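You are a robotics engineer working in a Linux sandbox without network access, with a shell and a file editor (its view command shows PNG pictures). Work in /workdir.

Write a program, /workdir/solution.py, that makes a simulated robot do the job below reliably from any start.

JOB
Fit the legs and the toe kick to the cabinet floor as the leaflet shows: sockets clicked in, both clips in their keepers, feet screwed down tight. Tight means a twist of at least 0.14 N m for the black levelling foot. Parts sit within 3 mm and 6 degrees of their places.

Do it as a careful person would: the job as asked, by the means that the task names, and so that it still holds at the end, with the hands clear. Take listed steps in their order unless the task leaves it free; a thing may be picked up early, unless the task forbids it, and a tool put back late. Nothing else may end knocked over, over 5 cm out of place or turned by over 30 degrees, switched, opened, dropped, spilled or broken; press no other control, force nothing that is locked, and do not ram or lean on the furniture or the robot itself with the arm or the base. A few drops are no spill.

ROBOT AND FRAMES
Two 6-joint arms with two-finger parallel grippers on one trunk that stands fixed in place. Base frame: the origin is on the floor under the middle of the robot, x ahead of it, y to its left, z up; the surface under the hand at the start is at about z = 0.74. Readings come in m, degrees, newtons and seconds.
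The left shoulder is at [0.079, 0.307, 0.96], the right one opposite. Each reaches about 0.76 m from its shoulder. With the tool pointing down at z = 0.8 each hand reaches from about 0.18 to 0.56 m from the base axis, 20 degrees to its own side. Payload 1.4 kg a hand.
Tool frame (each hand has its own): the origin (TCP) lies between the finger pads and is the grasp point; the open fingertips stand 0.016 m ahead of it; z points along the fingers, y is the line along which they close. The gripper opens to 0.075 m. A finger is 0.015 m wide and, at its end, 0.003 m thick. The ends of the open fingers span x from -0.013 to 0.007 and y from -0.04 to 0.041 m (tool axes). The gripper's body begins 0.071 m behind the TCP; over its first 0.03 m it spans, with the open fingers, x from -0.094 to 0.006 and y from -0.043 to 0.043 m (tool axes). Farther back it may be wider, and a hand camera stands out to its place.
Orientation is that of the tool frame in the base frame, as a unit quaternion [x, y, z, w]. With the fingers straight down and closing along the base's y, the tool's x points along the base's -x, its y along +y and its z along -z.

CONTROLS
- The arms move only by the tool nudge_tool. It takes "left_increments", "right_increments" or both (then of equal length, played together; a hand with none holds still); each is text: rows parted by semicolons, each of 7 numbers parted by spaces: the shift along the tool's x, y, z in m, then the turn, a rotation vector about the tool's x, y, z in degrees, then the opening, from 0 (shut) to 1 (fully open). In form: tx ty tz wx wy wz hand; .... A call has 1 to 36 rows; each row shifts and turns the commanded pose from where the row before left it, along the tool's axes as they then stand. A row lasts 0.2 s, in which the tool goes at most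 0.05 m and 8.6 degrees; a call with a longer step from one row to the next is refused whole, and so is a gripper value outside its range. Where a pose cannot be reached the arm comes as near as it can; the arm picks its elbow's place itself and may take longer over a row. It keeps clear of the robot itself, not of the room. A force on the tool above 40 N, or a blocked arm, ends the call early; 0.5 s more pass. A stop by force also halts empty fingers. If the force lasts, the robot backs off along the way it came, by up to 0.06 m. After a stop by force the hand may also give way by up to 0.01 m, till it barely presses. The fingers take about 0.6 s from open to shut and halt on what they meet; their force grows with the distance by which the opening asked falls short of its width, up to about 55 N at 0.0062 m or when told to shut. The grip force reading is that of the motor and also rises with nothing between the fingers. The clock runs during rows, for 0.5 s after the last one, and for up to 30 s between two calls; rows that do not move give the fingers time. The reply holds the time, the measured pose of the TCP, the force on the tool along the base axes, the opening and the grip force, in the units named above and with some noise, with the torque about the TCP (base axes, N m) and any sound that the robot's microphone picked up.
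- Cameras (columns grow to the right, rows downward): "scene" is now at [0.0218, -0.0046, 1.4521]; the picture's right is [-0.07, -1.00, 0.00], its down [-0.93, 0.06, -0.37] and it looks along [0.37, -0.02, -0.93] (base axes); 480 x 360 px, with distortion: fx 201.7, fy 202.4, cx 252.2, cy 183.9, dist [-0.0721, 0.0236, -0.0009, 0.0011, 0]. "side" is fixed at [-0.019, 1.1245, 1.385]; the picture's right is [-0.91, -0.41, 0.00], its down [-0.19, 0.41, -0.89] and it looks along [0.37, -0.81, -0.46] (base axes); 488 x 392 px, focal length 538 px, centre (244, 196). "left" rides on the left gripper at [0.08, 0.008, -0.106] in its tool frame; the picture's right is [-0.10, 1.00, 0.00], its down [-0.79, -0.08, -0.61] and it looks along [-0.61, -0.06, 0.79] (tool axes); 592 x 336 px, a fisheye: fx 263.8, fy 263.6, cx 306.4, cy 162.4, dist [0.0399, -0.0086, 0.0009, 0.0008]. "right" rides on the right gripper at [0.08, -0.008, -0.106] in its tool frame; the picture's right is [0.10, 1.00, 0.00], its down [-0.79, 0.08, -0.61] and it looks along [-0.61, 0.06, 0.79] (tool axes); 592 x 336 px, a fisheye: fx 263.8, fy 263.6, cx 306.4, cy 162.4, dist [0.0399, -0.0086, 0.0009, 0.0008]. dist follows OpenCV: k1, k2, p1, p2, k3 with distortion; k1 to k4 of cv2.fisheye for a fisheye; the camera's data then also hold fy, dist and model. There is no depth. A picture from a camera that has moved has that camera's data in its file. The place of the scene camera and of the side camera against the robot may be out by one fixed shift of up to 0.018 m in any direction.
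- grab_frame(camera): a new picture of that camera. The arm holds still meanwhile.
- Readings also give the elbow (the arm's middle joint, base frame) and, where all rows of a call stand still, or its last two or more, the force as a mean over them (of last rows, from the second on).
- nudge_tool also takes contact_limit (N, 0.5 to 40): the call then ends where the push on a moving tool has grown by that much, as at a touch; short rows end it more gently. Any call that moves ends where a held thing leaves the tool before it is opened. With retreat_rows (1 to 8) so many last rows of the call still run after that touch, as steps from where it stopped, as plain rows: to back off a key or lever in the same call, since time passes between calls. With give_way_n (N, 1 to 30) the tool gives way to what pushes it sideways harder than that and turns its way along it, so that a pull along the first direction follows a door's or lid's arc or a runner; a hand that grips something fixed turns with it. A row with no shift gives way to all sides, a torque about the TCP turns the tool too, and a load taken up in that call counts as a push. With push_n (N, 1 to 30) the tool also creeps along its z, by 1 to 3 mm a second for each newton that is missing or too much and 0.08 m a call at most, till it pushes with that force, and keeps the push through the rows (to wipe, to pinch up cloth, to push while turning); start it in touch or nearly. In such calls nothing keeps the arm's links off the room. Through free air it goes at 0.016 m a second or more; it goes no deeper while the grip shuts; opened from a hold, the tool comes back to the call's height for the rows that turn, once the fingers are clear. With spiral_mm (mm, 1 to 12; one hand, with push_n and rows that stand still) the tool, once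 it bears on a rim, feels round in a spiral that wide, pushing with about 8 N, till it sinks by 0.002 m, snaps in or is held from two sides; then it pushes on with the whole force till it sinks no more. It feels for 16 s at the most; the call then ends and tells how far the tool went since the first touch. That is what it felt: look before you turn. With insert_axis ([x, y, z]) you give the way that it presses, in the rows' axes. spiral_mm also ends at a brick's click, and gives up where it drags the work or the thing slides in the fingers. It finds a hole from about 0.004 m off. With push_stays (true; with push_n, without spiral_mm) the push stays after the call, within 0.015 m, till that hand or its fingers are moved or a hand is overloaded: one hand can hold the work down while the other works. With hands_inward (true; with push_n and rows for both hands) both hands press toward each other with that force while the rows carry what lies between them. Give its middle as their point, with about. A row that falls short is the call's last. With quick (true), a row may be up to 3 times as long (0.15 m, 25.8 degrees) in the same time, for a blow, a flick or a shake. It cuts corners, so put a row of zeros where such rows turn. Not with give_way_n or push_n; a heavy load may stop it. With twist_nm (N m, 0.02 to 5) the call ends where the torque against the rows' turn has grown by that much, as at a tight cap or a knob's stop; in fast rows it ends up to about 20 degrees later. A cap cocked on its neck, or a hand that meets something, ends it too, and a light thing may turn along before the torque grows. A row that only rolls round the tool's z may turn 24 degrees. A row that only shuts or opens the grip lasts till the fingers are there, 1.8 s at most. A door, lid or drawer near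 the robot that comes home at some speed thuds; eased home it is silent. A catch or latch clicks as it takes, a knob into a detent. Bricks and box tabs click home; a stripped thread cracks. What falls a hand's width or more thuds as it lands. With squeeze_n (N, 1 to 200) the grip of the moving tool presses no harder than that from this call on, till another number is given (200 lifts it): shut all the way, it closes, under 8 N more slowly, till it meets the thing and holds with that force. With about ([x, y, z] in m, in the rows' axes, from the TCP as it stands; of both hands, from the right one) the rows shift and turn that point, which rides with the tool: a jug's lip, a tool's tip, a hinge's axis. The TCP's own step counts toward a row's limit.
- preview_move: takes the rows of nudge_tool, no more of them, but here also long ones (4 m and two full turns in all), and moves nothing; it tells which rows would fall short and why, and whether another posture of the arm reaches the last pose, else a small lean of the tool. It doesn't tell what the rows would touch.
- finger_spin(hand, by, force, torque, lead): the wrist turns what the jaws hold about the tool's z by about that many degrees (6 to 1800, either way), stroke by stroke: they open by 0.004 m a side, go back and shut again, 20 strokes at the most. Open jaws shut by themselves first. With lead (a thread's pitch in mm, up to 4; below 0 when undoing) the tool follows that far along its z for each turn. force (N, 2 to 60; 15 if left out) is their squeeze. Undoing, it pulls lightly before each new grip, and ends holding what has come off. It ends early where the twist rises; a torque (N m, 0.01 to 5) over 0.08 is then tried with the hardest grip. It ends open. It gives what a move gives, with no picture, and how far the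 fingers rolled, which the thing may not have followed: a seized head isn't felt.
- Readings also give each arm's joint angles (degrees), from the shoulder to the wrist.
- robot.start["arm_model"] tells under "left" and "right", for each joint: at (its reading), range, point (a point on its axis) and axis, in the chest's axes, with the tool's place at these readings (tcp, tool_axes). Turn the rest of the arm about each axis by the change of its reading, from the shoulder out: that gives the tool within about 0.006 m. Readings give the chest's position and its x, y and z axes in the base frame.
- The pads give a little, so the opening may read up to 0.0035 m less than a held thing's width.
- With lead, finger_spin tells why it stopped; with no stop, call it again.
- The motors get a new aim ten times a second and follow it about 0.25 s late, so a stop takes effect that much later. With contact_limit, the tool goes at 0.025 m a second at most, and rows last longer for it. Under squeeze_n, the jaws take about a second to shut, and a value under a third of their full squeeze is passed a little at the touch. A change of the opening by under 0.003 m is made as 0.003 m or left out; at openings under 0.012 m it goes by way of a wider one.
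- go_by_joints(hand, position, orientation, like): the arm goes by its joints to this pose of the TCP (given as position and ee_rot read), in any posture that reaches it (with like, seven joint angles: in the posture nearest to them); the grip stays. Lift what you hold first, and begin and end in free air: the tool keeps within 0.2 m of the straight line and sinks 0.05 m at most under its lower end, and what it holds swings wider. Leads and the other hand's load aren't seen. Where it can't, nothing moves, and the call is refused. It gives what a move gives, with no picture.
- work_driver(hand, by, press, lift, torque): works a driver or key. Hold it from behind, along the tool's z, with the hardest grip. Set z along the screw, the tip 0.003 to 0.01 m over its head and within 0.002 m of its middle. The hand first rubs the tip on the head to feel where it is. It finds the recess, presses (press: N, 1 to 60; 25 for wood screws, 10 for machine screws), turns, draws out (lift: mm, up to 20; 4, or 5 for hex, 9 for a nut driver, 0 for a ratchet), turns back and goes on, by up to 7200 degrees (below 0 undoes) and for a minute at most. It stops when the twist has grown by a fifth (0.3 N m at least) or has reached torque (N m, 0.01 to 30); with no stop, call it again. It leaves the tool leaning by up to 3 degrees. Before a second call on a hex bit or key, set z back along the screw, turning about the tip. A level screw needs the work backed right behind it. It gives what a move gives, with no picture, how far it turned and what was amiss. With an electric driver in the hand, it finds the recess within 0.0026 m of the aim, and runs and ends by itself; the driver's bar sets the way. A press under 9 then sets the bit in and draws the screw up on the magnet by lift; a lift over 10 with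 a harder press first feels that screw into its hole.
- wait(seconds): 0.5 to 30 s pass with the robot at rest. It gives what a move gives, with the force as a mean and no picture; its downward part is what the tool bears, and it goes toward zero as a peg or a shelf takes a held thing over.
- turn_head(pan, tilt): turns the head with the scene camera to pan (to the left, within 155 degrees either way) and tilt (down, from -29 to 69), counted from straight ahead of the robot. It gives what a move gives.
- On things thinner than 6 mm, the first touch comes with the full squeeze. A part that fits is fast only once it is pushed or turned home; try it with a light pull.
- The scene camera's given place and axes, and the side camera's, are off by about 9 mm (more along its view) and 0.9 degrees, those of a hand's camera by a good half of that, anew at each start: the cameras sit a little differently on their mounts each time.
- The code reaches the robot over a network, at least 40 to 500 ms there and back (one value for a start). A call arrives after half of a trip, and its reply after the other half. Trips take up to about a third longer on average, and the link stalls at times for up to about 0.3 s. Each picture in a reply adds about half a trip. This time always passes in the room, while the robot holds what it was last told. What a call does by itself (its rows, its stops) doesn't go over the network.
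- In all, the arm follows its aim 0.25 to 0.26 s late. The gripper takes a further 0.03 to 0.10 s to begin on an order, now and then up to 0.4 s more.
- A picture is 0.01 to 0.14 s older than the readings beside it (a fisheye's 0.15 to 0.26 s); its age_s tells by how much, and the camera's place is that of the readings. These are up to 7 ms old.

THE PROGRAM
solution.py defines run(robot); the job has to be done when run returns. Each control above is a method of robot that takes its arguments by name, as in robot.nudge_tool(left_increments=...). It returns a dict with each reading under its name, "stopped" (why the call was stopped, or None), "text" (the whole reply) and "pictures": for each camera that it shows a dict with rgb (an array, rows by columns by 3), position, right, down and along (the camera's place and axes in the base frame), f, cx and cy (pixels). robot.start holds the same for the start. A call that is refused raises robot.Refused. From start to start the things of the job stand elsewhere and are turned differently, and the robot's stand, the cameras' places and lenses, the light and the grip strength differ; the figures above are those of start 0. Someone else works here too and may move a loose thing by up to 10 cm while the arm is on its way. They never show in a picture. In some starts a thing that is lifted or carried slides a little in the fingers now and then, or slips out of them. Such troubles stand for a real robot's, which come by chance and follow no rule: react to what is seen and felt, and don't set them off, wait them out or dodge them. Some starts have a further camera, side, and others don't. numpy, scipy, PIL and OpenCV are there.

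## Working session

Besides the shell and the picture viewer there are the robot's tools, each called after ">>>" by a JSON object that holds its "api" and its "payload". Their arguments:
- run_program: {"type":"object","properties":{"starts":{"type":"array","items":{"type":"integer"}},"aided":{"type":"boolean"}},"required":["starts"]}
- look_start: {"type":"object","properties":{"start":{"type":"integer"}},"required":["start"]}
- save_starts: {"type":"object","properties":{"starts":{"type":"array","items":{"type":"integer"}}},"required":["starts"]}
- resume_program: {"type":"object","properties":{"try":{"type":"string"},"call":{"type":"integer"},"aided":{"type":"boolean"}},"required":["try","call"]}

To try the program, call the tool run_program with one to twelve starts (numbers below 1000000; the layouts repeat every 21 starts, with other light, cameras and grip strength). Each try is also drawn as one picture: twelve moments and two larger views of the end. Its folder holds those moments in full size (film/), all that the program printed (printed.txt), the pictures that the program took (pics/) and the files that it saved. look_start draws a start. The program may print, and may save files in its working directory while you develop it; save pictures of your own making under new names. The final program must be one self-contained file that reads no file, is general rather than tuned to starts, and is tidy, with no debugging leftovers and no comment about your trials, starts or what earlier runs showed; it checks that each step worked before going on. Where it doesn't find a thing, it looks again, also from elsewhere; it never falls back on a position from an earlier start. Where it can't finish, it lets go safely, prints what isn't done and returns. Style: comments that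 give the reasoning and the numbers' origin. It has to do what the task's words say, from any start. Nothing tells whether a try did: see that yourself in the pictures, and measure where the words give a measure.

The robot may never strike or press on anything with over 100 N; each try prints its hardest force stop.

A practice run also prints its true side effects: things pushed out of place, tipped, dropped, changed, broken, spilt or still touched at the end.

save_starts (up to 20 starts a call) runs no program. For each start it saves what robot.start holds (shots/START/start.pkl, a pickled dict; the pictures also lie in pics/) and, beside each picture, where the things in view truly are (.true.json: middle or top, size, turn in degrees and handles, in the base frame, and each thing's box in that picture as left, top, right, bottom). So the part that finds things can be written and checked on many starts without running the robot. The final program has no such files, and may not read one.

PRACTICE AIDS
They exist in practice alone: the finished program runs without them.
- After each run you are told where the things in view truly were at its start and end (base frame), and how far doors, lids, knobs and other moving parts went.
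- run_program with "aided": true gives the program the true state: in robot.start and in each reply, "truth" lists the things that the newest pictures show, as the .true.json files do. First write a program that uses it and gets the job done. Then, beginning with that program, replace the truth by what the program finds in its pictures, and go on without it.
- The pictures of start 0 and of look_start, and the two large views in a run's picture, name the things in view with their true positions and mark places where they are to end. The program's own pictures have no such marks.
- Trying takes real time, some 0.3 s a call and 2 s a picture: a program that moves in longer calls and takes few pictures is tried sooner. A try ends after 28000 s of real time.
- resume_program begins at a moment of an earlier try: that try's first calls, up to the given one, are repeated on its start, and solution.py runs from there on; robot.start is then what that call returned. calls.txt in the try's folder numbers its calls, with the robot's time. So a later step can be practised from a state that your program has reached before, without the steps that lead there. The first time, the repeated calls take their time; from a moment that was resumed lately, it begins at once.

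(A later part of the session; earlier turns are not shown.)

```bash
cd /workdir && cat rv.py && cat src/p6_arm.py && cat src/p8_plan.py
```

```text
# replay helper: scene + view of picture n of a run
import sys,os,glob
os.environ['OMP_NUM_THREADS']='1'
from mont import mont
_src=open('/workdir/core.py').read(); _h=open('/workdir/hooks.py').read()
_h=_h.replace("_LOG=open('log.txt','w',buffering=1)","import sys; _LOG=sys.stdout").replace("_ST=int(_os.getcwd().split('start')[-1].split('_')[0])","_ST=0")
_h=_h.replace("@wrap(Scene,'picture')\n","")
exec(compile(_src,'core.py','exec')); exec(compile(_h,'hooks.py','exec'))
class Fake:
    start={f'{n}_{k}':v for n in SIDES for k,v in(('position',[0,0,0]),('ee_rot',[0,0,0,1]),('joint angles',[0]*7),('gripper_width',0),('ft_torque',[0]*3),('force',[0]*3))}
    start['pictures']={n:dict(right=[1,0,0],down=[0,1,0],along=[0,0,1],position=[0,0,0]) for n in SIDES}
    def grab_frame(s,camera): return {'pictures':{camera:s.pic}}
def rdir(run): return glob.glob(f'/workdir/runs/{run}*')[0] if not os.path.isdir(f'/workdir/runs/{run}') else f'/workdir/runs/{run}'
def replay(run,n,cls=None):
    d=undump(rdir(run)+'/v%03d.gz'%n); f=Fake(); f.pic=d['pic']; S=(cls or globals().get("Job",Planner))(f); restore(S,d['state'])
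    if os.path.exists(rdir(run)+'/survey.gz'):
        s=undump(rdir(run)+'/survey.gz'); S.mat,S.fixed=s['mat'],s['fixed']
    for a in S.arms.values(): a.call=lambda *a,**k:None; a.mount=inverse(a.read_pose)@camera_pose(d['pic'])
    S.calibration.moved=lambda *a:None
    Dev.truth=d['truth']; Dev.scene=S
    return S,S.picture(d['name'])
def label(im,t): cv2.putText(im,str(t),(4,16),0,0.55,(0,255,255),2); return im
if __name__=='__main__':
    run=sys.argv[1]; ims=[]; s=float(os.environ.get('S',1.3)); raw=os.environ.get('RAW')
    for n in sys.argv[2:]:
        S,v=replay(run,int(n))
        if not raw and v.name in SIDES:
            log=lambda *a:None
            S.see_panel(v)
            for t in S.things:
                if t.holder is S.arms[v.name]: S.see(v,t,spread(2,3))
        im=draw(v,[] if raw=='2' else S.bodies(v),s)
        if os.environ.get('CROP'):
            x,y,w,h=[int(float(a)*s) for a in os.environ['CROP'].split(',')]; im=np.ascontiguousarray(im[y:y+h,x:x+w])
        ims.append(label(im,n))
    cv2.imwrite('/workdir/tmp/a.png',mont(ims,int(os.environ.get('C',2))))


# -------------------------------------------------------------------------------------- arms

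# N m per radian, from the joints' deflection under known loads.
STIFFNESS = np.array([330, 330, 370, 13.5, 13, 8])


class Arm:
    """One arm. Aim is the pose last commanded and read_pose the one that the motors tell;
    pose is where the tool truly is, as far as the calibration knows."""

    def __init__(self, name, scene):
        self.name, self.side, self.scene = name, SIDES[name], scene
        self.read(scene.robot.start)
        self.aim, self.opening, self.lead = self.read_pose, FULL_OPENING, np.zeros(6)
        self.mount = inverse(self.read_pose) @ camera_pose(scene.robot.start["pictures"][name])
        self.load_width, self.load_as_taken, self.load_from, self.mishaps = 0, LEVEL, LEVEL, []

    def read(self, reply):
        def value(key):
            return np.array(reply[f"{self.name}_{key}"], float)

        self.read_pose = shift(value("position"))
        self.read_pose[:3, :3] = Rotation.from_quat(value("ee_rot")).as_matrix()
        q, s = value("joint angles"), self.side
        self.joints = np.array([-s * q[0], q[1], q[3], q[4], s * (q[5] - 90), s * q[6]])
        self.width, self.force = float(value("gripper_width")), value("force")
        self.torque = value("ft_torque")

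    @property
    def pose(self):
        return self.scene.calibration.correction(self.name, self.joints) @ self.read_pose

    def joints_at(self, M):
        """The joint readings at which the tool truly is at M."""
        calibration = self.scene.calibration
        return joints_for(self.side, inverse(calibration.base(self.name)) @ M) - calibration.offsets(self.name)

    def pose_at(self, q):
        calibration = self.scene.calibration
        return calibration.base(self.name) @ tool_at(self.side, q + calibration.offsets(self.name))

    def call(self, control, **arguments):
        reply = getattr(self.scene.robot, control)(**arguments)
        for arm in self.scene.arms.values():
            arm.read(reply)
        self.scene.snapped |= "snap" in reply["text"]
        return reply

    def send(self, aims, opening=None, rest=0, **options):
        """Command these poses in turn, then some rows of rest. The reply's "short" tells
        whether the call ended early."""
        self.opening = self.opening if opening is None else min(opening, FULL_OPENING)
        poses = [self.aim]
        for aim in aims:
            distance, angle = gap(poses[-1], aim)
            # A row may go 0.05 m and 8.6 degrees.
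            poses += between(poses[-1], aim, 1 + int(max(distance / 0.04, angle / 8)))
        poses += poses[-1:] * rest
        steps, self.aim = [untwist(inverse(A) @ B) for A, B in zip(poses, poses[1:])], poses[-1]
        for k in range(0, len(steps), 36):
            rows = "; ".join("%.5f %.5f %.5f %.3f %.3f %.3f %.4f"
                             % (*d[:3], *np.degrees(d[3:]), self.opening / FULL_OPENING)
                             for d in steps[k:k + 36])
            reply = self.call("nudge_tool", **{self.name + "_increments": rows}, **options)
            reply["short"] = bool(reply["stopped"]) or "out of reach" in reply["text"]
            if reply["short"]:
                self.aim = self.aim_after(reply, poses[k:])
                break
        thing = self.load
        if thing and not self.opening and (self.width < self.load_width - 0.008 or "left the tool" in reply["text"]):
            self.scene.things.remove(thing)
            self.scene.last_loss = self.pose[:3, 3]
            raise Trouble(f"the {thing.kind.name} slipped out of the fingers")
        return reply

    def aim_after(self, reply, poses):
        """Where a call that ended early has left the command. A stop sets it to the measured pose.
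        A row that falls short leaves it at the nearest pose within reach, which is not the
        measured one while the hand presses on something."""
        short = re.search(r"row (\d+):.*?short by ([\d.]+) m and ([\d.]+) degrees", reply["text"])
        if reply["stopped"] or not short:
            return self.read_pose
        asked = poses[int(short[1])]
        d = untwist(inverse(asked) @ self.read_pose).reshape(2, 3)
        most = np.minimum(norm(d), [float(short[2]), np.radians(float(short[3]))])
        return asked @ twist((unit(d) * most[:, None]).ravel())

    def as_read(self, M):
        return inverse(self.scene.calibration.correction(self.name, self.joints_at(M))) @ M

    def follow(self, poses, opening=None, rest=1):
        """Go through true poses in free air."""
        reply = self.send([self.as_read(M) for M in poses], opening, rest)
        if reply["short"]:
            raise Trouble(f"the {self.name} arm was stopped on its way: {reply['stopped'] or 'out of reach'}")

    def off(self, goal, point):
        """What is missing to a goal: the shift of a point of the tool, and the turn (base axes)."""
        pose = self.pose
        return np.r_[carry(goal, point) - carry(pose, point), untwist(goal @ inverse(pose))[3:]]

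    def height_over(self, goal, point):
        """Under a push the links bend, unseen by the motors, by a millimetre for each 4 N."""
        return max(self.force[2] - 3, 0) / 4000 - self.off(goal, point)[2]

    def come_again(self, motion, point):
        """Move the aim, backing off by more than every joint's friction and coming again the
        same way, so that the friction is the same each time. False at the end of the reach."""
        centre = carry(self.aim, point)
        aim = shift(centre) @ twist(motion) @ shift(-centre) @ self.aim
        away = tool_at(self.side, joints_for(self.side, shift(0.007 * UP) @ aim) + [0.5, 0, 0, 0, -1.4, 1.5])
        reply = self.send([away, away, *between(away, aim, 2)], rest=1)
        # Friction alone reads as up to some 15 N.
        if reply["stopped"] or norm(self.force) > 26:
            self.send([shift(0.015 * UP) @ self.read_pose], rest=1)
            raise Trouble(f"the {self.name} hand has met something")
        return not reply["short"]

    def settle(self, goal, point=PAD, within=0.001, degrees=1.0, tries=6):
        """Friction leaves the tool millimetres from its aim: move the aim until it is there.
        What is left after two tries is partly chance, and is made up for only by half."""
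        for k in range(tries):
            off = self.off(goal, point)
            if norm(off[:2]) < within and abs(off[2]) < 0.0015 and np.degrees(norm(off[3:])) < degrees:
                return
            if not self.come_again(off if k < 2 else off / 2, point):
                return

    def anchor(self, pose):
        """Note how far the aim has to lead, against friction and weight, to be at this true pose."""
        self.lead = joints_for(self.side, self.aim) - self.joints_at(pose)

    def bent(self, pose, point, force, torque=(0, 0, 0)):
        """The aim at which the soft joints, held at a true pose, exert a force at a point of the
        tool and a torque (base axes)."""
        q = self.joints_at(pose)
        bend = jacobian(self.side, q, point).T @ np.r_[force, torque] / STIFFNESS
        return tool_at(self.side, q + self.lead + np.degrees(bend))

    def work(self, point, moves, opening=None, rest=1, **options):
        """Go through true poses, each with the loads that the tool is to exert there."""
        return self.send([self.bent(pose, point, *loads) for pose, *loads in moves], opening, rest, **options)

    def shyness(self, tools):
        """What has gone wrong once is likely to go wrong again if it is done the same way."""
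        return sum(2 * (norm((tools - M)[..., :3, 3]) < 0.08) * (norm((tools - M)[..., :3, :3]).max(-1) < 0.35)
                   for M in self.mishaps)

    # -- finding a way

    @property
    def load(self):
        return next((thing for thing in self.scene.things if thing.holder is self), None)

    def points(self, opening):
        """Points of the hand and of what it holds, in the tool frame."""
        if self.load is None:
            return hand_points(opening, self.side)
        return np.vstack([hand_points(self.width, self.side), carry(self.load.X, self.load.kind.points)])

    def clearance(self, tools, opening, obstacles):
        """The level of clearance that the empty hand has at each of these poses."""
        hand = hand_points(opening, self.side)
        # The robot keeps clear of its platform by its own readings, which differ from the truth.
        x, _, z = np.vstack([carry(poses, hand).T.swapaxes(0, 1)
                             for poses in (tools, tool_at(self.side, self.joints_at(tools)))]).swapaxes(0, 1)
        inside = (x < PLATFORM_EDGE + 0.001) & (z < PLATFORM_TOP) & (z > PLATFORM_UNDERSIDE - 0.005)
        # The housing stands far out from the tool's line, where an error of the wrist counts most.
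        margins = 0.001 + 0.008 * (hand[:, 0] < -0.08)
        return obstacles.level(carry(tools, hand), margins) * ~inside.any(0)

    def route(self, goal, opening):
        """A way up and out of the present pose, across by the joints, and down to the goal."""
        obstacles = Obstacles(self.scene.heights())
        points = np.vstack([self.points(opening), self.points(self.opening)])

        def ways_out(M):
            outward = unit((M[:3, 3] - shoulder(self.side)) * [1, 1, 0])
            for up, out in itertools.product((0, 0.025, 0.05, 0.08, 0.12, 0.17, 0.23),
                                             (0, -0.04, -0.09, -0.15, 0.04, 0.09)):
                way = np.array(between(M, shift(up * UP + out * outward) @ M, 6 if up or out else 1))
                q = self.joints_at(way)
                # Straight up nothing can be in the way.
                if joint_room(q).min() > min(1, joint_room(self.joints_at(M)) - 0.01) and (
                        not out or obstacles.level(carry(way, points), 0.004).min() >= 2):
                    yield up + 1.5 * abs(out), list(way), q[-1]

        pairs = sorted(itertools.product(ways_out(self.pose), list(ways_out(goal))),
                       key=lambda pair: pair[0][0] + pair[1][0])
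        # Where the wrist's range lets the tool rise no farther, the shoulder can swing it higher.
        for (margin, level), swing in itertools.product(((0.025, 5), (0.012, 3)), (0, 14, 28)):
            for (_, up, first), (_, down, last) in pairs:
                stops = [first, *(q - [0, swing, 0, 0, 0, 0] for q in (first, last)), last]
                legs = [self.pose_at(np.linspace(a, b, 2 + int(np.abs(b - a).max() / 2)))
                        for a, b in zip(stops, stops[1:])]
                if all(obstacles.level(carry(leg, points), margin).min() >= level
                       for leg in (legs[1][[0, -1]], legs[1][::4], np.vstack(legs))):
                    return thinned([self.pose, *up, *np.vstack(legs), *down[::-1], goal])
        raise Trouble(f"no free way for the {self.name} hand")

    def travel(self, goal, opening=None):
        """Go to a pose in free air; the other arm gets out of the way first."""
        for other in self.scene.arms.values():
            if other is not self and gap(goal, self.home)[0] > 0.01:
                other.park()
        opening = self.opening if opening is None else opening
        self.follow(self.route(goal, opening), opening, rest=2)

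    @property
    def home(self):
        """Beside the robot, out of the head camera's view of the table."""
        return hand_pose((0.16, 0.52 * self.side, 1.0), 60 * self.side, 0)

    @property
    def parked(self):
        return gap(self.pose, self.home)[0] < 0.04

    def park(self):
        if not self.parked:
            self.travel(self.home)
            # Here the arm rests within 5 mm of its command; more means that the aim is out of step.
            if gap(self.aim, self.read_pose)[0] > 0.007 or gap(self.aim, self.read_pose)[1] > 3:
                self.aim = self.read_pose

    def view_points(self, point, distance, obstacles):
        """Poses at which the tool points at a place from a distance, with their costs and rolls.
        That puts the place into the half of the picture that the fingers leave free."""
        headings, pitches, nearer = (a.ravel() for a in np.meshgrid(
            np.arange(-180, 180, 15), np.arange(-20, 61, 10), (0, 0.05, 0.1, 0.16)))
        poses = hand_pose(point, headings, pitches) @ shift(np.outer(distance + nearer, -UP))
        q = self.joints_at(poses)
        cost = (pitches / 40) ** 2 + 12 * nearer + np.abs(q[:, 4]) / 60 + np.abs(q[:, 5]) / 200
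        fit = np.flatnonzero(joint_room(q) > 6)
        fit = fit[obstacles.level(carry(poses[fit], self.points(FULL_OPENING)), 0.03) == 5]
        return poses[fit], cost[fit], q[fit, 5]


def thinned(poses):
    """As few of the poses as keep the steps within a row's length; corners stay."""
< truncated lines 278-345 >
    def __init__(self, arm, thing, wanted, pick, width, cost, obstacles):
        self.arm, self.thing, self.pick, self.width, self.final = arm, thing, pick, width, False
        points = carry(thing.pose, thing.kind.points)
        self.top = points[:, 2].max() - carry(pick, FINGERTIP)[2]
        # Under the platform the fingers come along their own line, and have no room to lift.
        self.way_up, back, lift = (pick[:3, 2] / pick[2, 2], 0.11, 0.004) if wanted[0] > 0 else (UP, 0.03, 0.025)
        self.hover, lift = shift(0.035 * UP) @ pick @ shift(-back * UP), lift * (width > 0)
        ways = carry(rot(2, np.arange(-60, 61, 15)), np.outer(np.arange(0.01, 0.145, 0.01), unit(wanted)))
        gains = norm(wanted) - norm(wanted - ways)
        if not width:
            # A hook that goes sideways slips out.
            gains *= unit(ways) @ unit(pick[:3, 2] * [1, 1, 0]) < -0.7

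        def room(height):
            shifts = shift(ways.reshape(-1, 3) + height * UP)
            hand = arm.clearance(shifts @ pick, width, obstacles) * (joint_room(arm.joints_at(shifts @ pick)) > 0.5)
            return np.minimum(obstacles.level(carry(shifts, points), -0.006), hand).reshape(gains.shape)

        gains /= 1 + CROWDING[np.minimum.accumulate(room(lift), 1)] / 4 + CROWDING[room(0)] / 2
        i, k = np.unravel_index(gains.argmax(), gains.shape)
        self.way = ways[i, k]
        self.track = shift([0 * UP, lift * UP, *(ways[i, :k + 1] + lift * UP), self.way]) @ pick
        self.cost = 30 + cost - 60 * gains.max() if gains.max() > 0.015 else np.inf


def cheapest(complaint, *choices):
    """The cheapest move in the first of the choices that has one that can be made."""
    for moves in choices:
        best = min(moves, key=lambda move: move.cost, default=None)
        if best is not None and np.isfinite(best.cost):
            return best
    raise Trouble(complaint)


def nipped(tool, points):
    """The tool's pose centred on the points that lie between its fingers, their width, and the
    risk that they slip out: the contacts should face each other, with nothing wider just beyond."""
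    x, y, z = 1000 * carry(inverse(tool), points).T
    sections = np.array(FINGER_SECTIONS)[::-1]
    back, front = (np.interp(z, sections[:, 0], sections[:, k]) for k in (1, 2))
    held, beyond = ((z < 13.5 + more) & (x > back - more) & (x < front + more) for more in (-1, 5))
    if held.sum() < 6 or not 15 < np.ptp(y[held]) < 55:
        return tool, 0, np.inf
    low, high = y[held].min(), y[held].max()
    one, other = (np.c_[x, z][held & (np.abs(y - side) < 1)] for side in (low, high))
    skew = cKDTree(one).query(other)[0].min() / (high - low)
    flare, depth = np.ptp(y[beyond]) - (high - low), 13.5 - z[held].min()
    risk = 8 * skew + flare + 12 / depth if skew < 0.35 and flare < 3.5 else np.inf
    return tool @ shift(mm(0, (low + high) / 2, 0)), (high - low) / 1000, risk


class Planner(Survey):
    # The move that is being prepared, and what it costs to give it up.
    intent = None

    def seats(self, kind):
        """Poses of the fitted parts in the panel's frame."""
        if kind is BOARDS:
            return [shift(mm(0, -99.8, 0))]
        height = {SOCKETS: 0, LEGS: 6, CLIPS: 22, FEET: 84 - 14.6}[kind]
        return [shift(mm(x, y, height)) for x, y in SOCKET_PLACES[-kind.count:]]

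    def spots(self, thing, heights, reserved=()):
        """Free, level places where a part can be put down to be taken in another way: upright or,
        as the hand may not be able to right it in one go, overturned no farther than it is.
        Reserved are shapes, with their poses, that have to stay free."""
        kind, found = thing.kind, []
        rests = [R for R, _ in kind.poses(15 if kind is BOARDS else 45)
                 if not 1 < tilt(R) < 85 and tilt(R) < tilt(thing.pose) + 15]
        floor = np.where(self.mat, heights, 9).astype(np.float32)
        for seat in self.seats(SOCKETS):
            stamp(floor, Shape([box((-50, 50), (-40, 40), (0, 99), BLACK)], DARK), self.panel @ seat)
        for shape, pose in [(BOARD, self.panel @ self.seats(BOARDS)[0]), *reserved]:
            stamp(floor, shape, pose)
        points = grid((200, 640), (-480, 480), (0, 0), 20)
        for R in rests:
            outline, taken = carry(R, kind.points)[::3], []
            around = np.vstack([outline + step for step in grid((-14, 14), (-14, 14), (0, 0), 14)])
            under = floor[cells(points[:, None] + around)]
            # The middle of the table first, as both hands reach it.
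            for k in sorted(np.flatnonzero(np.ptp(under, axis=1) < 0.002),
                            key=lambda k: norm(points[k] - [0.38, 0, 0])):
                if under[k].max() < self.support(points[k]) + 0.002 and len(taken) < 14 \
                        and all(norm(points[k] - p) > 0.085 for p in taken):
                    taken.append(points[k])
                    found.append(shift(points[k] + self.support(points[k]) * UP) @ R)
        return found

    def heights_when_fitted(self, thing):
        """The heights around a loose part by the time at which it will be wanted."""
        heights = self.heights([thing])
        for kind in LEAFLET_ORDER[:LEAFLET_ORDER.index(thing.kind) + 1]:
            for seat in self.seats(kind) if kind is not BOARDS or thing.kind is not BOARDS else ():
                stamp(heights, kind.shape, self.panel @ seat)
        return heights

    def access(self, thing, heights=None):
        """The grasps of a loose part where it lies. If the fixtures leave room for none, the
        fingers have to open less and use up the margin with which these were mapped."""
        heights = self.heights([thing]) if heights is None else heights
        for closer in (0, 2, 4):
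            obstacles = Obstacles(np.where(heights > self.fixed, heights, cv2.erode(self.fixed, disc(closer))))
            access = Access(self.arms.values(), thing.kind, thing.pose, obstacles, bias=self.reluctance)
            access.costs += 4 * closer
            if np.isfinite(access.costs).any():
                break
        return access

    def reluctance(self, arm, tools):
        """A hand on its way to a part keeps to its plan unless another is far better."""
        if self.intent is None:
            return arm.shyness(tools)
        move, loyalty = self.intent
        change = 10 * norm((tools - move.pick)[..., :3, 3]) + norm((tools - move.pick)[..., :3, :3]).max(-1)
        return arm.shyness(tools) + loyalty * np.minimum(change + (arm is not move.arm), 1)

    def plan_aside(self, thing, reserved=()):
        """The cheapest move of a part, loose or held, to some free spot near it."""
        arm, heights = thing.holder, self.heights([thing])
        arms = [arm] if arm else list(self.arms.values())
        kind = thing.kind.held_as(thing.X, arm.load_width) if arm else thing.kind
        start, obstacles, moves = None if arm else self.access(thing), Obstacles(self.heights_when_fitted(thing)), []
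        # The long board may have no other room than that from which it was taken.
        for X in self.spots(thing, heights, reserved) + ([arm.load_from] if arm and thing.kind is BOARDS else []):
            stage = Access(arms, kind, X, obstacles)
            effort = 5 * norm(X[:3, 3] - thing.middle) + (norm(stage.tools - arm.pose).max(-1) if arm else start.costs)
            moves.append(Move(arms, thing, start or stage, stage, stage.costs + kind.costs + effort))
        return cheapest(f"there is no way to put the {kind.name} aside", moves, () if arm else self.drags(thing))

    def lies_on(self, thing, kind, seat):
        """Whether a thing lies on a part's seat (base frame) or within a finger's breadth of it."""
        points = carry(thing.pose, thing.kind.points)
        points = points[points[:, 2] > self.panel[2, 3] + 0.005]
        return cKDTree(carry(seat, kind.points)[:, :2]).query(points[:, :2])[0].min(initial=1) < 0.015

    def goal(self, kind, seat, heights):
        """The grasps at a seat, and what each costs for the fitting itself."""
        goal = Access(self.arms.values(), kind, seat, Obstacles(heights), kind.stroke + 0.025)
        # Beyond 30 degrees of lean the wrist gives way so much under a push that parts jam.
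        return goal, (2 * goal.costs + np.maximum(150 - tilt(goal.tools), 0) / 2 + kind.blindness
                      + np.where(kind.costs > 1, np.inf, kind.costs))

    def panel_way(self):
        """The shift of the panel, if any is needed, that brings the toe kick's place within reach."""
        def cost(nearer):
            return self.goal(BOARDS, shift([-nearer, 0, 0]) @ self.panel @ self.seats(BOARDS)[0], self.fixed)[1].min()

        def rubbing(way):
            track = carry(shift(np.outer((0.3, 0.6, 1), way)) @ self.panel, grid((-195, 195), (-120, 120), (0, 0), 5))
            return (self.fixed[cells(track)] > TABLE + 0.005).sum() + 500 * abs(way[1])

        # These costs stand for some 25 and 15 degrees of lean. The soft arms pull 12 mm short.
        if cost(0) < 4.5:
            return None
        nearer = 0.012 + next((d for d in np.arange(0.01, 0.13, 0.01) if cost(d) < 3.3), 0.13)
        return min((np.array([-nearer, y, 0]) for y in np.arange(-0.03, 0.031, 0.005)), key=rubbing)

    def plan(self, kind, seat):
        """The first move of the cheapest way to bring one of the loose parts to its seat."""
        arms = list(self.arms.values())
        # A part of this kind that lies on the seat has to be the one, or it would be in the way.
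        things = [thing for thing in self.loose(kind) if self.lies_on(thing, kind, seat)] or self.loose(kind)
        if not things:
            raise Trouble(f"no {kind.name} is to be found")
        goal, to_go = self.goal(kind, seat, self.heights(things if len(things) == 1 else ()))
        if not np.isfinite(to_go).any():
            raise Trouble(f"no hand reaches the seat of the {kind.name}")
        starts, moves = {}, []
        for thing in things:
            start = starts[thing] = self.access(thing)
            moves.append(Move(arms, thing, start, goal, start.costs + to_go))
            moves[-1].final = True
        if moves and min(move.cost for move in moves) < to_go.min() + 5:
            return min(moves, key=lambda move: move.cost)

        # Putting a part down on the way costs 4; an overturned clip may need that several times.
        for thing, start in starts.items():
            if not np.isfinite(start.costs).any():
                continue
            heights = self.heights([thing])
            obstacles = Obstacles(heights)
            stages = [Access(arms, kind, X, obstacles) for X in self.spots(thing, heights)]
            onward = to_go
            for _ in range(6):
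                values = [stage.costs + kind.costs + 4 + (stage.costs + onward).min() for stage in stages]
                onward = np.min([to_go, *values], 0)
            moves += [Move(arms, thing, start, stage, start.costs + value) for stage, value in zip(stages, values)]
            if min(move.cost for move in moves) < to_go.min() + 10:
                break
        return cheapest(f"no {kind.name} can be taken", moves, itertools.chain(*map(self.drags, things)),
                        itertools.chain(*map(self.clearing, things)))

    def clearing(self, thing):
        """The way to put aside the nearest loose part that may keep the hands from a thing."""
        outline = cKDTree(carry(thing.pose, thing.kind.points)[:, :2])
        gaps = {other: outline.query(carry(other.pose, other.kind.points)[:, :2])[0].min()
                for other in self.loose() if other is not thing}
        for other in sorted((other for other in gaps if gaps[other] < 0.1), key=gaps.get):
            with contextlib.suppress(Trouble):
                yield self.plan_aside(other, [(HAND_ROOM, shift(thing.middle))])
                return

    def drags(self, thing):
        """The most promising ways to drag a small part that lies far out, or half under the platform."""
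        arm = min(self.arms.values(), key=lambda arm: norm(thing.middle - shoulder(arm.side)))
        under = thing.middle[0] < PLATFORM_EDGE + 0.05 and abs(thing.middle[1]) < 0.48
        x, y, _ = wanted = mm(100, 0, 0) if under else (shoulder(arm.side) - thing.middle) * [1, 1, 0]
        if not under and norm(wanted) < 0.55 or thing.kind is BOARDS:
            return
        heights = self.heights([thing])
        heights[np.isclose(heights, PLATFORM_TOP)] = TABLE
        points = carry(thing.pose, np.vstack([run[0] for solid in thing.kind.shape.solids
                                              for run in solid.edges(UP, 0.0015)]))
        floor, holds, obstacles = points[:, 2].min(), [], Obstacles(heights)
        # Toward the robot the hand leans backward, to either side as the wrist allows.
        fan, least, half_turn = (48, 20, 180) if under else (24, 32, 0)
        headings = np.degrees(np.arctan2(-y, -x)) + np.linspace(-fan, fan, 7)
        for heading, lean in itertools.product(headings, range(least, 69, 3)):
            # A nip that fails shoots the part farther out, so a hole is the better hold.
            # On its side the hand reaches 2 cm farther.
            if thing.kind is SOCKETS and tilt(thing.pose) < 45 or thing.kind is CLIPS and abs(thing.pose[2, 2]) > 0.9:
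                # In a ring the tip stays short of the middle, as the finger lies on the near rim.
                hole = carry(thing.pose, mm(0, 0, 22)) - 0.008 * UP if thing.kind is SOCKETS else \
                    carry(shift([*thing.pose[:2, 3], floor]) @ rot(2, heading), mm(-4, 0, 11))
                holds += [(tool, 0, lean / 6) for tool in
                          hand_pose(hole, heading, lean) @ rot(2, [90, -90]) @ shift(mm(2, 0, 0) - FINGERTIP)]
                continue
            for roll, height in itertools.product(range(-60, 61, 15), np.arange(0.008, 0.033, 0.004)):
                tips = carry(shift([*thing.middle[:2], floor + height]) @ rot(2, heading), grid((8, -34), (0, 0), (0, 0), 2))
                tools = hand_pose(tips, heading, lean) @ rot(2, roll + half_turn) @ shift(-FINGERTIP)
                # As far in as the arm reaches, or the platform lets it.
                tools = tools[joint_room(arm.joints_at(tools)) > 1]
                holds += [nipped(tool, points) for tool in (tools[4:13:4] if under else tools[:1])]
        rated = []
        for tool, width, risk in holds:
            room = joint_room(arm.joints_at(tool)) if np.isfinite(risk) else 0
            if room > 0.5:
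                risk += 2 / room + CROWDING[arm.clearance(tool[None], width + GAPE, obstacles)[0]]
                rated += [(tool, width, risk + self.reluctance(arm, tool))] * bool(np.isfinite(risk))
        for hold in sorted(rated, key=lambda hold: hold[2])[:12]:
            yield Drag(arm, thing, wanted, *hold, obstacles)
```

```bash
cd /workdir && sed -n 236,249p src/p6_arm.py && sed -n 1,62p src/p8_plan.py && cat src/p4_kinds.py
```

```text
        fit = fit[obstacles.level(carry(poses[fit], self.points(FULL_OPENING)), 0.03) == 5]
        return poses[fit], cost[fit], q[fit, 5]


def thinned(poses):
    """As few of the poses as keep the steps within a row's length; corners stay."""
    kept = [poses[0]]
    for before, pose, after in zip(poses, poses[1:], poses[2:]):
        distance, angle = gap(kept[-1], after)
        so_far, on = pose[:3, 3] - kept[-1][:3, 3], after[:3, 3] - pose[:3, 3]
        if distance > 0.035 or angle > 7.5 or (min(norm(so_far), norm(on)) > 0.001
                                               and unit(so_far) @ unit(on) < 0.8):
            kept.append(pose)
    return kept[1:] + [poses[-1]]


# ---------------------------------------------------------------------------------- planning

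HOVER = 0.05
# By how much the fingers stand wider than the part as they come and go.
GAPE = 0.014
# The cost of keeping none, one, ... all of the clearances from the things around.
CROWDING = np.array([np.inf, 5, 1.6, 0.6, 0.2, 0])
# What has to be free around a panel that is moved, and around a part that is hard to get at.
PANEL_ROOM = Shape([box((-200, 200), (-135, 135), (0, 99), BLACK)], DARK)
HAND_ROOM = Shape([Tube((0, 0), 150, (0, 99), BLACK)], DARK)


class Access:
    """For a part at a pose: what each grasp (columns) costs each arm (rows), and its tool pose."""

    def __init__(self, arms, kind, pose, obstacles, lift=HOVER, bias=Arm.shyness):
        self.pose, self.widths = pose, kind.widths
        tools = pose @ kind.alike[:, None] @ kind.grasps
        lean = 180 - tilt(tools)
        costs = np.full((len(arms),) + lean.shape, np.inf)
        for cost, arm in zip(costs, arms):
            near = np.nonzero(lean < 62)
            q = arm.joints_at(tools[near])
            room = np.minimum(joint_room(q), joint_room(arm.joints_at(shift(lift * UP) @ tools[near])))
            # The wrist is soft, so a leaning tool presses badly; at the end of a range it
            # cannot correct its place.
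            value = (lean[near] / 30) ** 2 + 6 / np.maximum(room, 1) + (q[:, 5] / 200) ** 2
            for width in np.unique(kind.widths):
                k = np.flatnonzero((room > 2) & (kind.widths[near[1]] == width))
                chosen = near[0][k], near[1][k]
                cost[chosen] = value[k] + CROWDING[arm.clearance(tools[chosen], width + GAPE, obstacles)]
            cost += bias(arm, tools)
        self.costs = costs.min(1)
        self.tools = tools[costs.argmin(1), np.arange(len(kind.grasps))]


class Move:
    """One pick and place: the tool's poses at both ends, and where the part is to be."""

    def __init__(self, arms, thing, start, target, costs):
        self.index = np.unravel_index(costs.argmin(), costs.shape)
        self.thing, self.arm, self.cost = thing, arms[self.index[0]], costs[self.index]
        self.pick, self.place, self.target = start.tools[self.index], target.tools[self.index], target.pose
        self.width, self.final = start.widths[self.index[1]], False
        # Fingers that go down beside the board come along their own line, to keep clear of it.
        self.way_up = self.pick[:3, 2] / self.pick[2, 2] if thing.kind is BOARDS else UP
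        self.top = carry(start.pose, thing.kind.points)[:, 2].max() - carry(self.pick, FINGER_POINTS)[:, 2].min()
        self.hover = self.raised(max(HOVER, self.top + 0.02))

    def raised(self, height):
        return shift(height * self.way_up) @ self.pick


class Drag(Move):
    """A way to bring a part within reach of the grasps. The fingertips nip its near end and lift
    it a little or, with no width between them, hook into it and draw it along. Wanted is the
    shift that would serve best."""

    def __init__(self, arm, thing, wanted, pick, width, cost, obstacles):
        self.arm, self.thing, self.pick, self.width, self.final = arm, thing, pick, width, False


# ------------------------------------------------------------------------------------ grasps

# The middle of the pads' last 16 mm, in the tool frame: this point goes on the part.
PAD = mm(-2, 0, 8)
FINGERTIP = mm(2, 0, 16.5)
FULL_OPENING = 0.075


def grid(x, y, z, step):
    """Points that fill a box (mm)."""
    axes = [np.linspace(a, b, int(np.ceil(abs(b - a) / step)) + 1) for a, b in (x, y, z)]
    return mm(*itertools.product(*axes))


def finger_points():
    """Points on a finger's outside, closer together toward the tip."""
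    sections = np.array(FINGER_SECTIONS)[::-1]
    rings = []
    for z in (16.5, 12.5, 7, 0, -9, -20, -32, -45, -57, -66):
        back, front, thick = (np.interp(z, sections[:, 0], sections[:, k]) for k in (1, 2, 3))
        rings.append(grid((back, front), (0, thick), (z, z), 7 if z > -10 else 22))
    return np.vstack(rings)


FINGER_POINTS = finger_points()
CAMERA_PLACE = mm(80, 0, -106)
# Housing, wrist motors and the camera's stalk. The camera is a 24 mm cube, 8 mm to the arm's side.
BODY_POINTS = np.vstack([grid((-94, 12), (-46, 46), (-68, -68), 23),
                         grid((-94, 12), (-46, 46), (-101, -101), 46),
                         grid((-80, -8), (-36, 36), (-195, -125), 36),
                         grid((-120, -120), (-30, 30), (-195, -140), 60),
                         grid((30, 60), (0, 0), (-110, -110), 15)])
CAMERA_POINTS = carry(shift(CAMERA_PLACE) @ rot(1, -37.5), grid((-12, 12), (-13, 13), (-24, 0), 26))


def hand_points(opening, side=0):
    one = FINGER_POINTS + [0, opening / 2, 0]
    return np.vstack([one, one * [1, -1, 1], BODY_POINTS, CAMERA_POINTS + mm(0, 8 * side, 0)])


class Kind:
    """A kind of part: how it can lie and how it can be held.

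    Order: how many turns about its z leave it the same (24 stands for round).
    Stroke: how far it goes down from its first touch to its seat (mm).
    Rests: (turn from upright, period of its heading, how unusual it is).
    Pinches: (heading of the closing line, point between the pads in mm, width in mm, cost);
    those that cost more than 1 are too weak for fitting and serve to bring a part nearer.
    Subtle: changes of its pose that only a small piece of its outline shows.
    """

    def __init__(self, name, shape, count, order, stroke, rests, pinches, subtle=()):
        self.name, self.shape, self.count, self.stroke = name, shape, count, stroke / 1000
        self.subtle = subtle
        self.alike = rot(2, np.arange(order) * 360 / order)
        self.rests = [(self.grounded(R), period, unusual) for R, period, unusual in rests]
        self.points = np.vstack([run[0] for solid in shape.solids
                                 for run in solid.edges(UP, max(0.008, shape.radius / 12))])
        hulls = [ConvexHull(solid.points).equations for solid in shape.solids]
        grasps, widths, costs = [], [], []
        for (heading, point, width, cost), flip in itertools.product(pinches, (0, 180)):
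            if (heading + flip) % 360 >= 360 / order:
                continue
            # Every way round the closing line on which the hand itself is clear of the part.
            ring = hand_pose(mm(*point), heading + flip - 90, np.arange(-180, 180, 7.5)) @ shift(-PAD)
            cloud = carry(ring, hand_points(width / 1000 + 0.004))
            inside = [(cloud @ h[:, :3].T + h[:, 3]).max(-1).min(-1) < 0.0007 for h in hulls]
            for grasp in ring[~np.any(inside, 0)]:
                grasps.append(grasp)
                widths.append(width / 1000)
                costs.append(cost)
        self.grasps, self.widths, self.costs = np.array(grasps), np.array(widths), np.array(costs)
        # Seen from less than some 30 degrees off its axis, a part hides its lower end and its lean.
        eyes = unit(carry(self.grasps, [CAMERA_PLACE])[:, 0])
        self.blindness = np.maximum(32 - np.degrees(np.arccos(eyes[:, 2])), 0) / 5 * (stroke > 0)

    def held_as(self, X, width):
        """This kind with only the one grasp in which a hand has it."""
        kind = copy.copy(self)
        kind.grasps, kind.widths, kind.costs = inverse(X)[None], np.array([width]), np.zeros(1)
        return kind

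    def poses(self, step, propped=False):
        """Its resting poses on a level at the origin, each with how unusual it is. Propped, it
        is tipped from these by 22 degrees: as far as the panel's edge tips a socket."""
        rests = self.rests
        if propped:
            tipped = [(rot(axis, angle) @ R, unusual) for R, _, unusual in rests
                      for axis in (0, 1) for angle in (22, -22)]
            rests = [(self.grounded(R), 360, unusual + 0.1) for R, unusual in tipped]
        return [(rot(2, heading) @ R, unusual) for R, period, unusual in rests
                for heading in np.arange(0, period, step)]

    def grounded(self, R):
        return shift(-carry(R, self.shape.points)[:, 2].min() * UP) @ R


# A socket balances on its pegs or leans on them and the plate's edge, by 31 degrees.
SOCKETS = Kind("socket", SOCKET, 4, 2, 11,
               [(LEVEL, 180, 0), (rot(0, 31), 360, 0.02), (rot(0, 92), 360, 0.08), (rot(0, 180), 180, 0.08)],
               [(0, (0, 0, 18), 42.4, 0), (90, (0, 0, 17), 42.4, 0.3)]
               + [(0, (0, y, 18), 42.4, 3) for y in (-14, 14)]
               + [(90, (x, 0, 18), 42.4, 3) for x in (-14, 14)] + [(0, (0, 0, 2), 69.6, 4)])
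# Seen from its end it hides a peg, and is measured twice as badly.
SOCKETS.blindness += 2 * np.abs(SOCKETS.grasps[:, 1, 1])
LEGS = Kind("leg", LEG, 4, 4, 16,
            [(LEVEL, 90, 0), (rot(0, 180), 90, 0.08)]
            + [(rot(0, 90) @ rot(2, roll), 360, 0.08) for roll in (0, 30, 60)],
            [(heading, (0, 0, 56), 32, 0) for heading in range(0, 90, 15)],
            subtle=rot(2, np.arange(-42, 46, 6)))
# A foot stands on its stud, or leans on stud and rim by 45 degrees.
FEET = Kind("foot", FOOT, 4, 24, 14.6,
            [(LEVEL, 1, 0), (rot(0, 45), 360, 0.05), (rot(0, 90), 360, 0.08), (rot(0, 180), 1, 0.1)],
            [(0, (0, 0, 24.5), 47.6, 0), (0, (0, 0, 20), 47.6, 3)])
CLIPS = Kind("clip", CLIP, 2, 1, 62,
             [(LEVEL, 360, 0), (rot(0, 180), 360, 0.08)]
             + [(rot(1, 90 * side) @ rot(2, 15 * side), 360, 0.08) for side in (1, -1)],
             [(heading, (0, 0, 12.5), 42.6, abs(heading) / 60) for heading in range(-45, 46, 15)]
             + [(heading, (0, 0, 7.5), 42.6, 2) for heading in range(-45, 46, 15)]
             + [(0, (0, -36, 13), 20, 2)] + [(90, (x, -10.8, z), 64, 3) for x in (-7, 7) for z in (7, 13)])
BOARDS = Kind("toe kick", BOARD, 1, 1, 0,
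              [(LEVEL, 360, 0)],
              [(90, (x, 0, z), 16, abs(x) / 40 + (z - 60) / 60) for x in (-24, -12, 0, 12, 24) for z in (60, 72)]
              + [(0, (x, 17.5, 25), 28, 4) for x in (-130, 130)],
              subtle=shift(grid((-100, 100), (0, 0), (0, 0), 2.5)))
SMALL_KINDS = (SOCKETS, LEGS, FEET, CLIPS)
LEAFLET_ORDER = (SOCKETS, LEGS, BOARDS, CLIPS, FEET)


class Thing:
    """A part. X is its pose in its holder: the base (None), a hand or the panel."""

    def __init__(self, kind, X, cov, seen_from):
        self.kind, self.X, self.cov, self.holder = kind, X, cov, None
        self.seen_from, self.seen_in, self.doubts, self.done = seen_from, None, 0, False

    @property
    def pose(self):
        return self.X if self.holder is None else self.holder.pose @ self.X

    @property
    def middle(self):
        return carry(self.pose, self.kind.shape.middle)

    @property
    def heading(self):
        return np.degrees(np.arctan2(self.pose[1, 0], self.pose[0, 0]))

    @property
    def tip(self):
        """Its lower end, in its holder's frame."""
        return carry(self.X, self.kind.shape.points[:, 2].min() * UP)

    def put(self, pose):
        self.X = pose if self.holder is None else inverse(self.holder.pose) @ pose

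    def hand_to(self, holder):
        pose, self.holder = self.pose, holder
        self.put(pose)
```

```bash
cd /workdir && sed -n 1,330p src/p9_job.py
```

```text
# ---------------------------------------------------------------------------------- handling

class Handler(Planner):
    """Taking, carrying and putting down."""

    def approach(self, plan):
        """Hover, look and plan anew, until a picture from right above bears the plan out.
        If something hides the part from there, a picture from the side has to do."""
        above, proofs = None, []
        for loyalty in (1, 2, 3, 5, 8, 8, 8, 8):
            move = plan()
            self.intent, thing = (move, loyalty), move.thing
            distance, angle = gap(move.arm.pose, move.hover)
            count = len(self.loose(thing.kind))
            if above is None or distance > 0.02 or angle > 20:
                move.arm.travel(move.hover, FULL_OPENING)
                above = self.picture(move.arm.name)
                self.see_panel(above)
                self.review(above, thing)
            elif thing.seen_in in (above.number, *proofs):
                self.intent = None
                return move
            else:
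                above = None
                for view in self.views(thing.middle, 0.12, thing, count=1):
                    self.review(view, thing)
                    proofs.append(view.number)
            if len(self.loose(thing.kind)) < count and thing.kind in self.missing():
                self.last_loss = thing.middle
                raise Trouble(f"a {thing.kind.name} is no longer where it was")
        raise Trouble(f"no good view of a {thing.kind.name}")

    def close_on(self, move):
        """Go down from the hover and shut the fingers. By how much the tool missed its pose."""
        arm, thing, obstacles = move.arm, move.thing, Obstacles(self.heights([move.thing]))
        # As wide as the things around allow; the robot judges its way by the present opening.
        openings = np.minimum(move.width + GAPE * np.array([2.5, 2, 1.5, 1]), FULL_OPENING)
        levels = [min(3, arm.clearance(move.pick[None], opening, obstacles)[0]) for opening in openings]
        opening = openings[np.argmax(levels)] if max(levels) else move.width + 0.6 * GAPE
        arm.send([], opening, rest=2)
        # The tool rests up to a centimetre off its aim, so it settles before the tips pass the top.
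        arm.settle(move.raised(move.top + 0.006), within=0.002, degrees=2, tries=3)
        # Fingers that stop too wide have caught a socket's plate or a holder, and try higher up.
        for height in (0, 0.003):
            arm.settle(move.raised(height), within=0.0015, degrees=1.5, tries=4)
            missed = untwist(inverse(move.pick) @ arm.pose)
            if norm(missed[:3]) > 0.007:
                raise Trouble(f"the fingers do not get down to the {thing.kind.name}")
            stopped = arm.send([], 0, rest=2, squeeze_n=200)["stopped"]
            excess = arm.width - move.width + 0.0015
            if abs(excess) < 0.005 and not stopped:
                return missed
            if excess < 0 or height:
                raise Trouble(f"the fingers closed to {arm.width:.3f} m on the {thing.kind.name}")
            arm.send([], opening, rest=3)

    def grasp(self, move, lift=HOVER):
        arm, thing, missed = move.arm, move.thing, self.close_on(move)
        arm.load_from = thing.pose
        # The pads centre the part and square it up, but leave it free to turn about their line.
        thing.holder, thing.X = arm, inverse(move.pick @ twist(missed * [1, 0, 1, 0, 1, 0])) @ thing.pose
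        arm.load_width, arm.load_as_taken = move.width, thing.X
        thing.cov = spread_in(spread((1.5, 0.7, 1.5), (1.5, 2, 3)), shift(-PAD) @ thing.X)
        if thing.kind is BOARDS:
            # From within its own plane the camera cannot tell the board's height and slope.
            thing.cov = spread_in(spread((0.5, 0.7, 0.5), (0.7, 0.2, 2)), shift(-PAD) @ thing.X)
        arm.follow([shift(h * lift * UP) @ arm.pose for h in (0.2, 0.5, 1)], rest=0)

    def watch(self, thing, view):
        """Measure panel and held part in one picture; the part may have slid in the fingers."""
        panel_seen = self.see_panel(view)
        slacks = [spread(0.2, 0.15), spread((0.2, 1, 0.2), (3, 0.2, 3))] if thing.kind is BOARDS else \
            [spread((0.5, 0.3, 0.5), (0.5, 1, 0.5)), spread((4, 1, 4), (3, 12, 3))]
        if not self.see(view, thing, *(spread_in(slack, shift(-PAD) @ thing.X) for slack in slacks)):
            raise Trouble(f"the {thing.kind.name} is not in the fingers as it should be")
        return panel_seen

    def holding_at(self, thing, target):
        """The tool's pose, near its present one, that brings its load to a target."""
        tools = target @ thing.kind.alike @ inverse(thing.X)
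        return min(tools, key=lambda M: gap(M, thing.holder.pose)[1])

    def let_go(self, thing, holder):
        arm = thing.holder
        arm.send([], arm.load_width + GAPE, rest=3)
        thing.hand_to(holder)
        thing.cov = thing.cov + spread(1.5, 1.5)
        self.withdraw(arm)

    def withdraw(self, arm):
        """Straight up, or as far up as the arm reaches."""
        arm.send([arm.as_read(shift(h * UP) @ arm.pose) for h in (0.01, 0.025, HOVER)], rest=2)

    def lower(self, thing, most):
        """Go down in small steps until the thing is felt to stand."""
        arm, borne = thing.holder, []
        for _ in range(int(most / 0.002)):
            arm.send([shift(-0.002 * UP) @ arm.aim], rest=2)
            borne.append(arm.force[2])
            # The first step only turns the joints' friction round.
            if borne[-1] > min(borne[1:], default=np.inf) + (6 if thing.kind is BOARDS else 4):
                return

    def set_down(self, move):
        arm, thing, target, height = move.arm, move.thing, move.target, 0.008
        points, floor = thing.kind.points, self.support(target[:3, 3])
        arm.travel(shift(0.025 * UP) @ move.place)
        view = self.picture(arm.name)
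        try:
            self.watch(thing, view)
        except Trouble:
            # How it hangs is not known then, so the feeling for the table starts higher up.
            height = 0.025
        else:
            self.review(view)
            if self.heights()[cells(carry(target, points))].max() > floor + 0.004:
                raise Trouble(f"the place for the {thing.kind.name} is no longer free")
        # The hand makes up for the lean that the part has taken, if it can, but not for its heading.
        righted = twist([0, 0, 0, *np.cross((move.place @ thing.X)[:3, 2], target[:3, 2])])
        for turn in (righted, LEVEL):
            hanging = carry(turn @ move.place @ thing.X, points)
            way = carry(target, points).mean(0) - hanging.mean(0)
            pose = shift([*way[:2], floor + height - hanging[:, 2].min()]) @ turn @ move.place
            if joint_room(arm.joints_at(pose)) > 0 and gap(pose, move.place)[1] < 15:
                break
        arm.settle(pose, thing.tip, 0.003, 2, tries=2)
        self.lower(thing, height + 0.014)
        if carry(thing.pose, points)[:, 2].min() > floor + height + 0.002:
            self.withdraw(arm)
            raise Trouble(f"something is under the {thing.kind.name}")
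        self.let_go(thing, None)

    def hook_in(self, drag):
        """A stretched arm comes to rest some 3 mm off at random, so it may need several goes."""
        arm, entry = drag.arm, drag.raised(drag.top + 0.006)
        arm.send([], 0, rest=2, squeeze_n=200)
        for _ in range(3):
            arm.settle(entry, FINGERTIP, 0.0015, 2, tries=8)
            if norm(arm.off(entry, FINGERTIP)[:3]) < 0.0025:
                arm.anchor(arm.pose)
                return arm.work(FINGERTIP, [(pose, 0 * UP) for pose in between(entry, drag.pick, 3)], rest=2)
        raise Trouble(f"the fingers do not get to the {drag.thing.kind.name}")

    def draw_nearer(self, drag):
        arm, thing = drag.arm, drag.thing
        if drag.width:
            self.close_on(drag)
            arm.anchor(arm.pose)
        else:
            self.hook_in(drag)
        # As the joints turn back, their friction makes the hand bear down with some 3 N. That keeps
        # a hook in a socket, but would overturn the light clip.
        arm.work(FINGERTIP, [(pose, 3 * UP * (thing.kind is CLIPS)) for pose in drag.track], rest=2)
        # Should the part stay where it is, the next try will be another.
        arm.mishaps.append(drag.pick)
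        arm.send([], drag.width + GAPE * (drag.width > 0), rest=3)
        self.withdraw(arm)
        # It may have tipped or stayed behind, so it is found anew.
        self.things.remove(thing)
        self.last_loss = thing.middle + drag.way
        for view in self.views(self.last_loss, 0.12, count=1):
            self.review(view)

    def put_aside(self, thing, reserved=()):
        """A closer look may replace a thing by a new entry, so it is known by its place."""
        def plan():
            there = [other for other in self.loose() if norm(other.middle - thing.middle) < 0.04]
            if not there:
                raise Trouble(f"the {thing.kind.name} is not there")
            return self.plan_aside(min(there, key=lambda other: norm(other.middle - thing.middle)), reserved)

        self.carry_out(self.approach(plan))

    def carry_out(self, move):
        if isinstance(move, Drag):
            return self.draw_nearer(move)
        self.grasp(move)
        if move.final:
            move.arm.travel(shift((move.thing.kind.stroke + 0.025) * UP) @ move.place)
        else:
            self.set_down(move)

    def bring(self, kind, seat):
        """Take a part and carry it over its seat, if need be putting it down on the way."""
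        for _ in range(7):
            other = next((thing for thing in self.loose()
                          if thing.kind is not kind and self.lies_on(thing, kind, self.panel @ seat)), None)
            if other:
                self.put_aside(other)
                continue
            self.search(lambda: [kind] * (not self.loose(kind)))
            move = self.approach(lambda: self.plan(kind, self.panel @ seat))
            self.carry_out(move)
            if move.final:
                return move.thing
        raise Trouble(f"the {kind.name} cannot be brought to its seat")

    def endangered(self, thing):
        """Whether a part is out of reach, or will be once others are fitted, and can be fetched now."""
        if thing.kind not in (LEGS, CLIPS, FEET) or self.access(thing, self.heights_when_fitted(thing)).costs.min() \
                < min(self.access(thing).costs.min() + 3, 99):
            return False
        try:
            return bool(self.plan_aside(thing))
        except Trouble:
            return False

    def gather(self):
        for _ in range(6):
            thing = next(filter(self.endangered, self.loose()), None)
            if thing is None:
                return
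            self.put_aside(thing)

    # -- moving the panel

    def draw_panel(self, way):
        """Clear the way, then pull with a hand on each near socket, so that it does not turn."""
        track = [(PANEL_ROOM, pose) for pose in (self.panel, shift(way) @ self.panel)]
        room = np.zeros(MAP_SHAPE, np.float32)
        for shape, pose in track:
            stamp(room, shape, pose)
        for _ in self.things[:]:
            thing = next((t for t in self.loose() if room[cells(carry(t.pose, t.kind.points))].any()), None)
            if thing:
                self.put_aside(thing, track)
        sockets = sorted((t for t in self.things if t.kind is SOCKETS and t.done), key=lambda t: t.middle[0])
        for arm in self.arms.values():
            arm.park()
        for arm in self.arms.values():
            socket = max(sockets[:2], key=lambda t: arm.side * t.middle[1])
            access = Access([arm], SOCKETS, socket.pose, Obstacles(self.heights([socket])))
            move = cheapest("no hand can pull the panel", [Move([arm], socket, access, access, access.costs + SOCKETS.costs)])
            arm.follow(arm.route(move.hover, FULL_OPENING), FULL_OPENING, rest=2)
            self.see_panel(self.picture(arm.name))
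            self.close_on(move)
            arm.anchor(arm.pose)
        holds = {arm: arm.pose for arm in self.arms.values()}
        # It slides at about 10 N; the hands take turns, 6 mm at a time.
        for share in np.linspace(0, 1, 2 + int(norm(way) / 0.006)):
            for arm, hold in holds.items():
                arm.work(PAD, [(shift(share * way) @ hold, 5 * unit(way))], rest=0)
        moved = np.mean([carry(arm.pose, PAD) - carry(hold, PAD) for arm, hold in holds.items()], 0)
        for arm, hold in holds.items():
            arm.work(PAD, [(shift(moved) @ hold, 0 * UP)])
        for arm in holds:
            arm.send([], FULL_OPENING, rest=3)
            self.withdraw(arm)
        self.panel_moved(moved)

    def push_panel(self, way):
        """Push it away with the flat of the shut fingers, on the middle of its near edge."""
        across = self.panel[:3, 1] * np.sign(self.panel[0, 1])
        edge = self.panel[:3, 3] - 0.124 * unit(way) / (unit(way) @ across) - 0.012 * UP
        poses = hand_pose(edge, np.degrees(np.arctan2(across[1], across[0])) + [90, -90], 0) @ shift(-2 * PAD)
        arm, pose = max(itertools.product(self.arms.values(), poses), key=lambda choice: joint_room(
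            choice[0].joints_at(shift(np.outer((0, 1), way)) @ choice[1])).min())
        back = shift(-0.015 * unit(way))
        arm.travel(shift(HOVER * UP) @ back @ pose, FULL_OPENING)
        self.see_panel(self.picture(arm.name))
        arm.send([], 0, rest=2, squeeze_n=200)
        arm.settle(back @ pose, within=0.002, degrees=2, tries=3)
        arm.anchor(back @ pose)
        arm.work(PAD, [(pose, force * unit(way)) for force in (0, 3, 6, 9)]
                 + [(shift(s * way) @ pose, 12 * unit(way)) for s in np.linspace(0, 1, 2 + int(norm(way) / 0.004))])
        moved = carry(arm.pose, 2 * PAD) - carry(pose, 2 * PAD)
        arm.work(PAD, [(shift(moved) @ M @ pose, 0 * UP) for M in (LEVEL, back)])
        self.withdraw(arm)
        self.panel_moved(moved)

    def panel_moved(self, moved):
        self.calibration.panel = shift(moved * [1, 1, 0]) @ self.calibration.panel
        self.calibration.loosen_panel(6, 2)
        self.inspect_panel()


# ----------------------------------------------------------------------------------- fitting

# Of the foot's thread, from its fall per turn.
PITCH = 0.0025
# N m as read. The joints' friction may make up half of it, which leaves well over 0.14.
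TIGHT = 0.45
# The opening in which the fingers pass round the foot's disc.
ROUND_THE_FOOT = 0.064


class Sweep:
    """The longest clockwise turn about a seat's axis that an arm can make with a grasp."""

    STEP = 7.5

    def __init__(self, arm, seat, grasp, obstacles):
        self.arm, self.seat, self.grasp = arm, seat, grasp
        self.tip = inverse(grasp)[:3, 3]
        headings = -np.arange(0, 720, self.STEP)
        tools = self.pose(headings, 0)
        free = np.minimum(*(joint_room(arm.joints_at(self.pose(headings, h))) for h in (0, 0.04))) > 4
        free[free] = arm.clearance(tools[free], ROUND_THE_FOOT, obstacles) >= 2
        runs = [list(run) for ok, run in itertools.groupby(range(len(free)), free.__getitem__) if ok]
        self.headings = headings[max(runs, key=len, default=[0])]
        # Strokes for the thread's 3.6 turns, and a leaning tool is less exact.
        self.cost = 1300 / (np.ptp(self.headings) + 1) + ((180 - tilt(grasp)) / 25) ** 2 + 2 * arm.parked

    def pose(self, heading, height):
        return shift(height * UP) @ self.arm.scene.panel @ self.seat @ rot(2, heading) @ self.grasp

    def way(self, start, end):
        return np.linspace(start, end, 2 + int(abs(end - start) / self.STEP))

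    def reached(self):
        """The heading at which the tool is now."""
        middle = self.headings.mean()
        return middle + np.degrees(untwist(self.arm.pose @ inverse(self.pose(middle, 0)))[5])


class Fitter(Handler):
    """The leaflet's steps. A seat is a pose in the panel's frame."""

    def line_up(self, thing, target, height, within, degrees=1.0):
        """Bring a held part to a height over a target in the panel's frame."""
        arm = thing.holder
        if not self.watch(thing, self.picture(arm.name)):
            raise Trouble("the panel is not where it was")
        goal = self.holding_at(thing, self.panel @ target)
        slid = norm(carry(thing.X, thing.kind.shape.middle) - carry(arm.load_as_taken, thing.kind.shape.middle))
        if joint_room(arm.joints_at(goal)) < -1.5 or slid > 0.012 or tilt(inverse(arm.load_as_taken) @ thing.X) > 15:
            raise Trouble(f"as the {thing.kind.name} sits in the fingers, it cannot be fitted")
        arm.settle(shift(height * UP) @ goal, thing.tip, within, degrees, tries=5)
```

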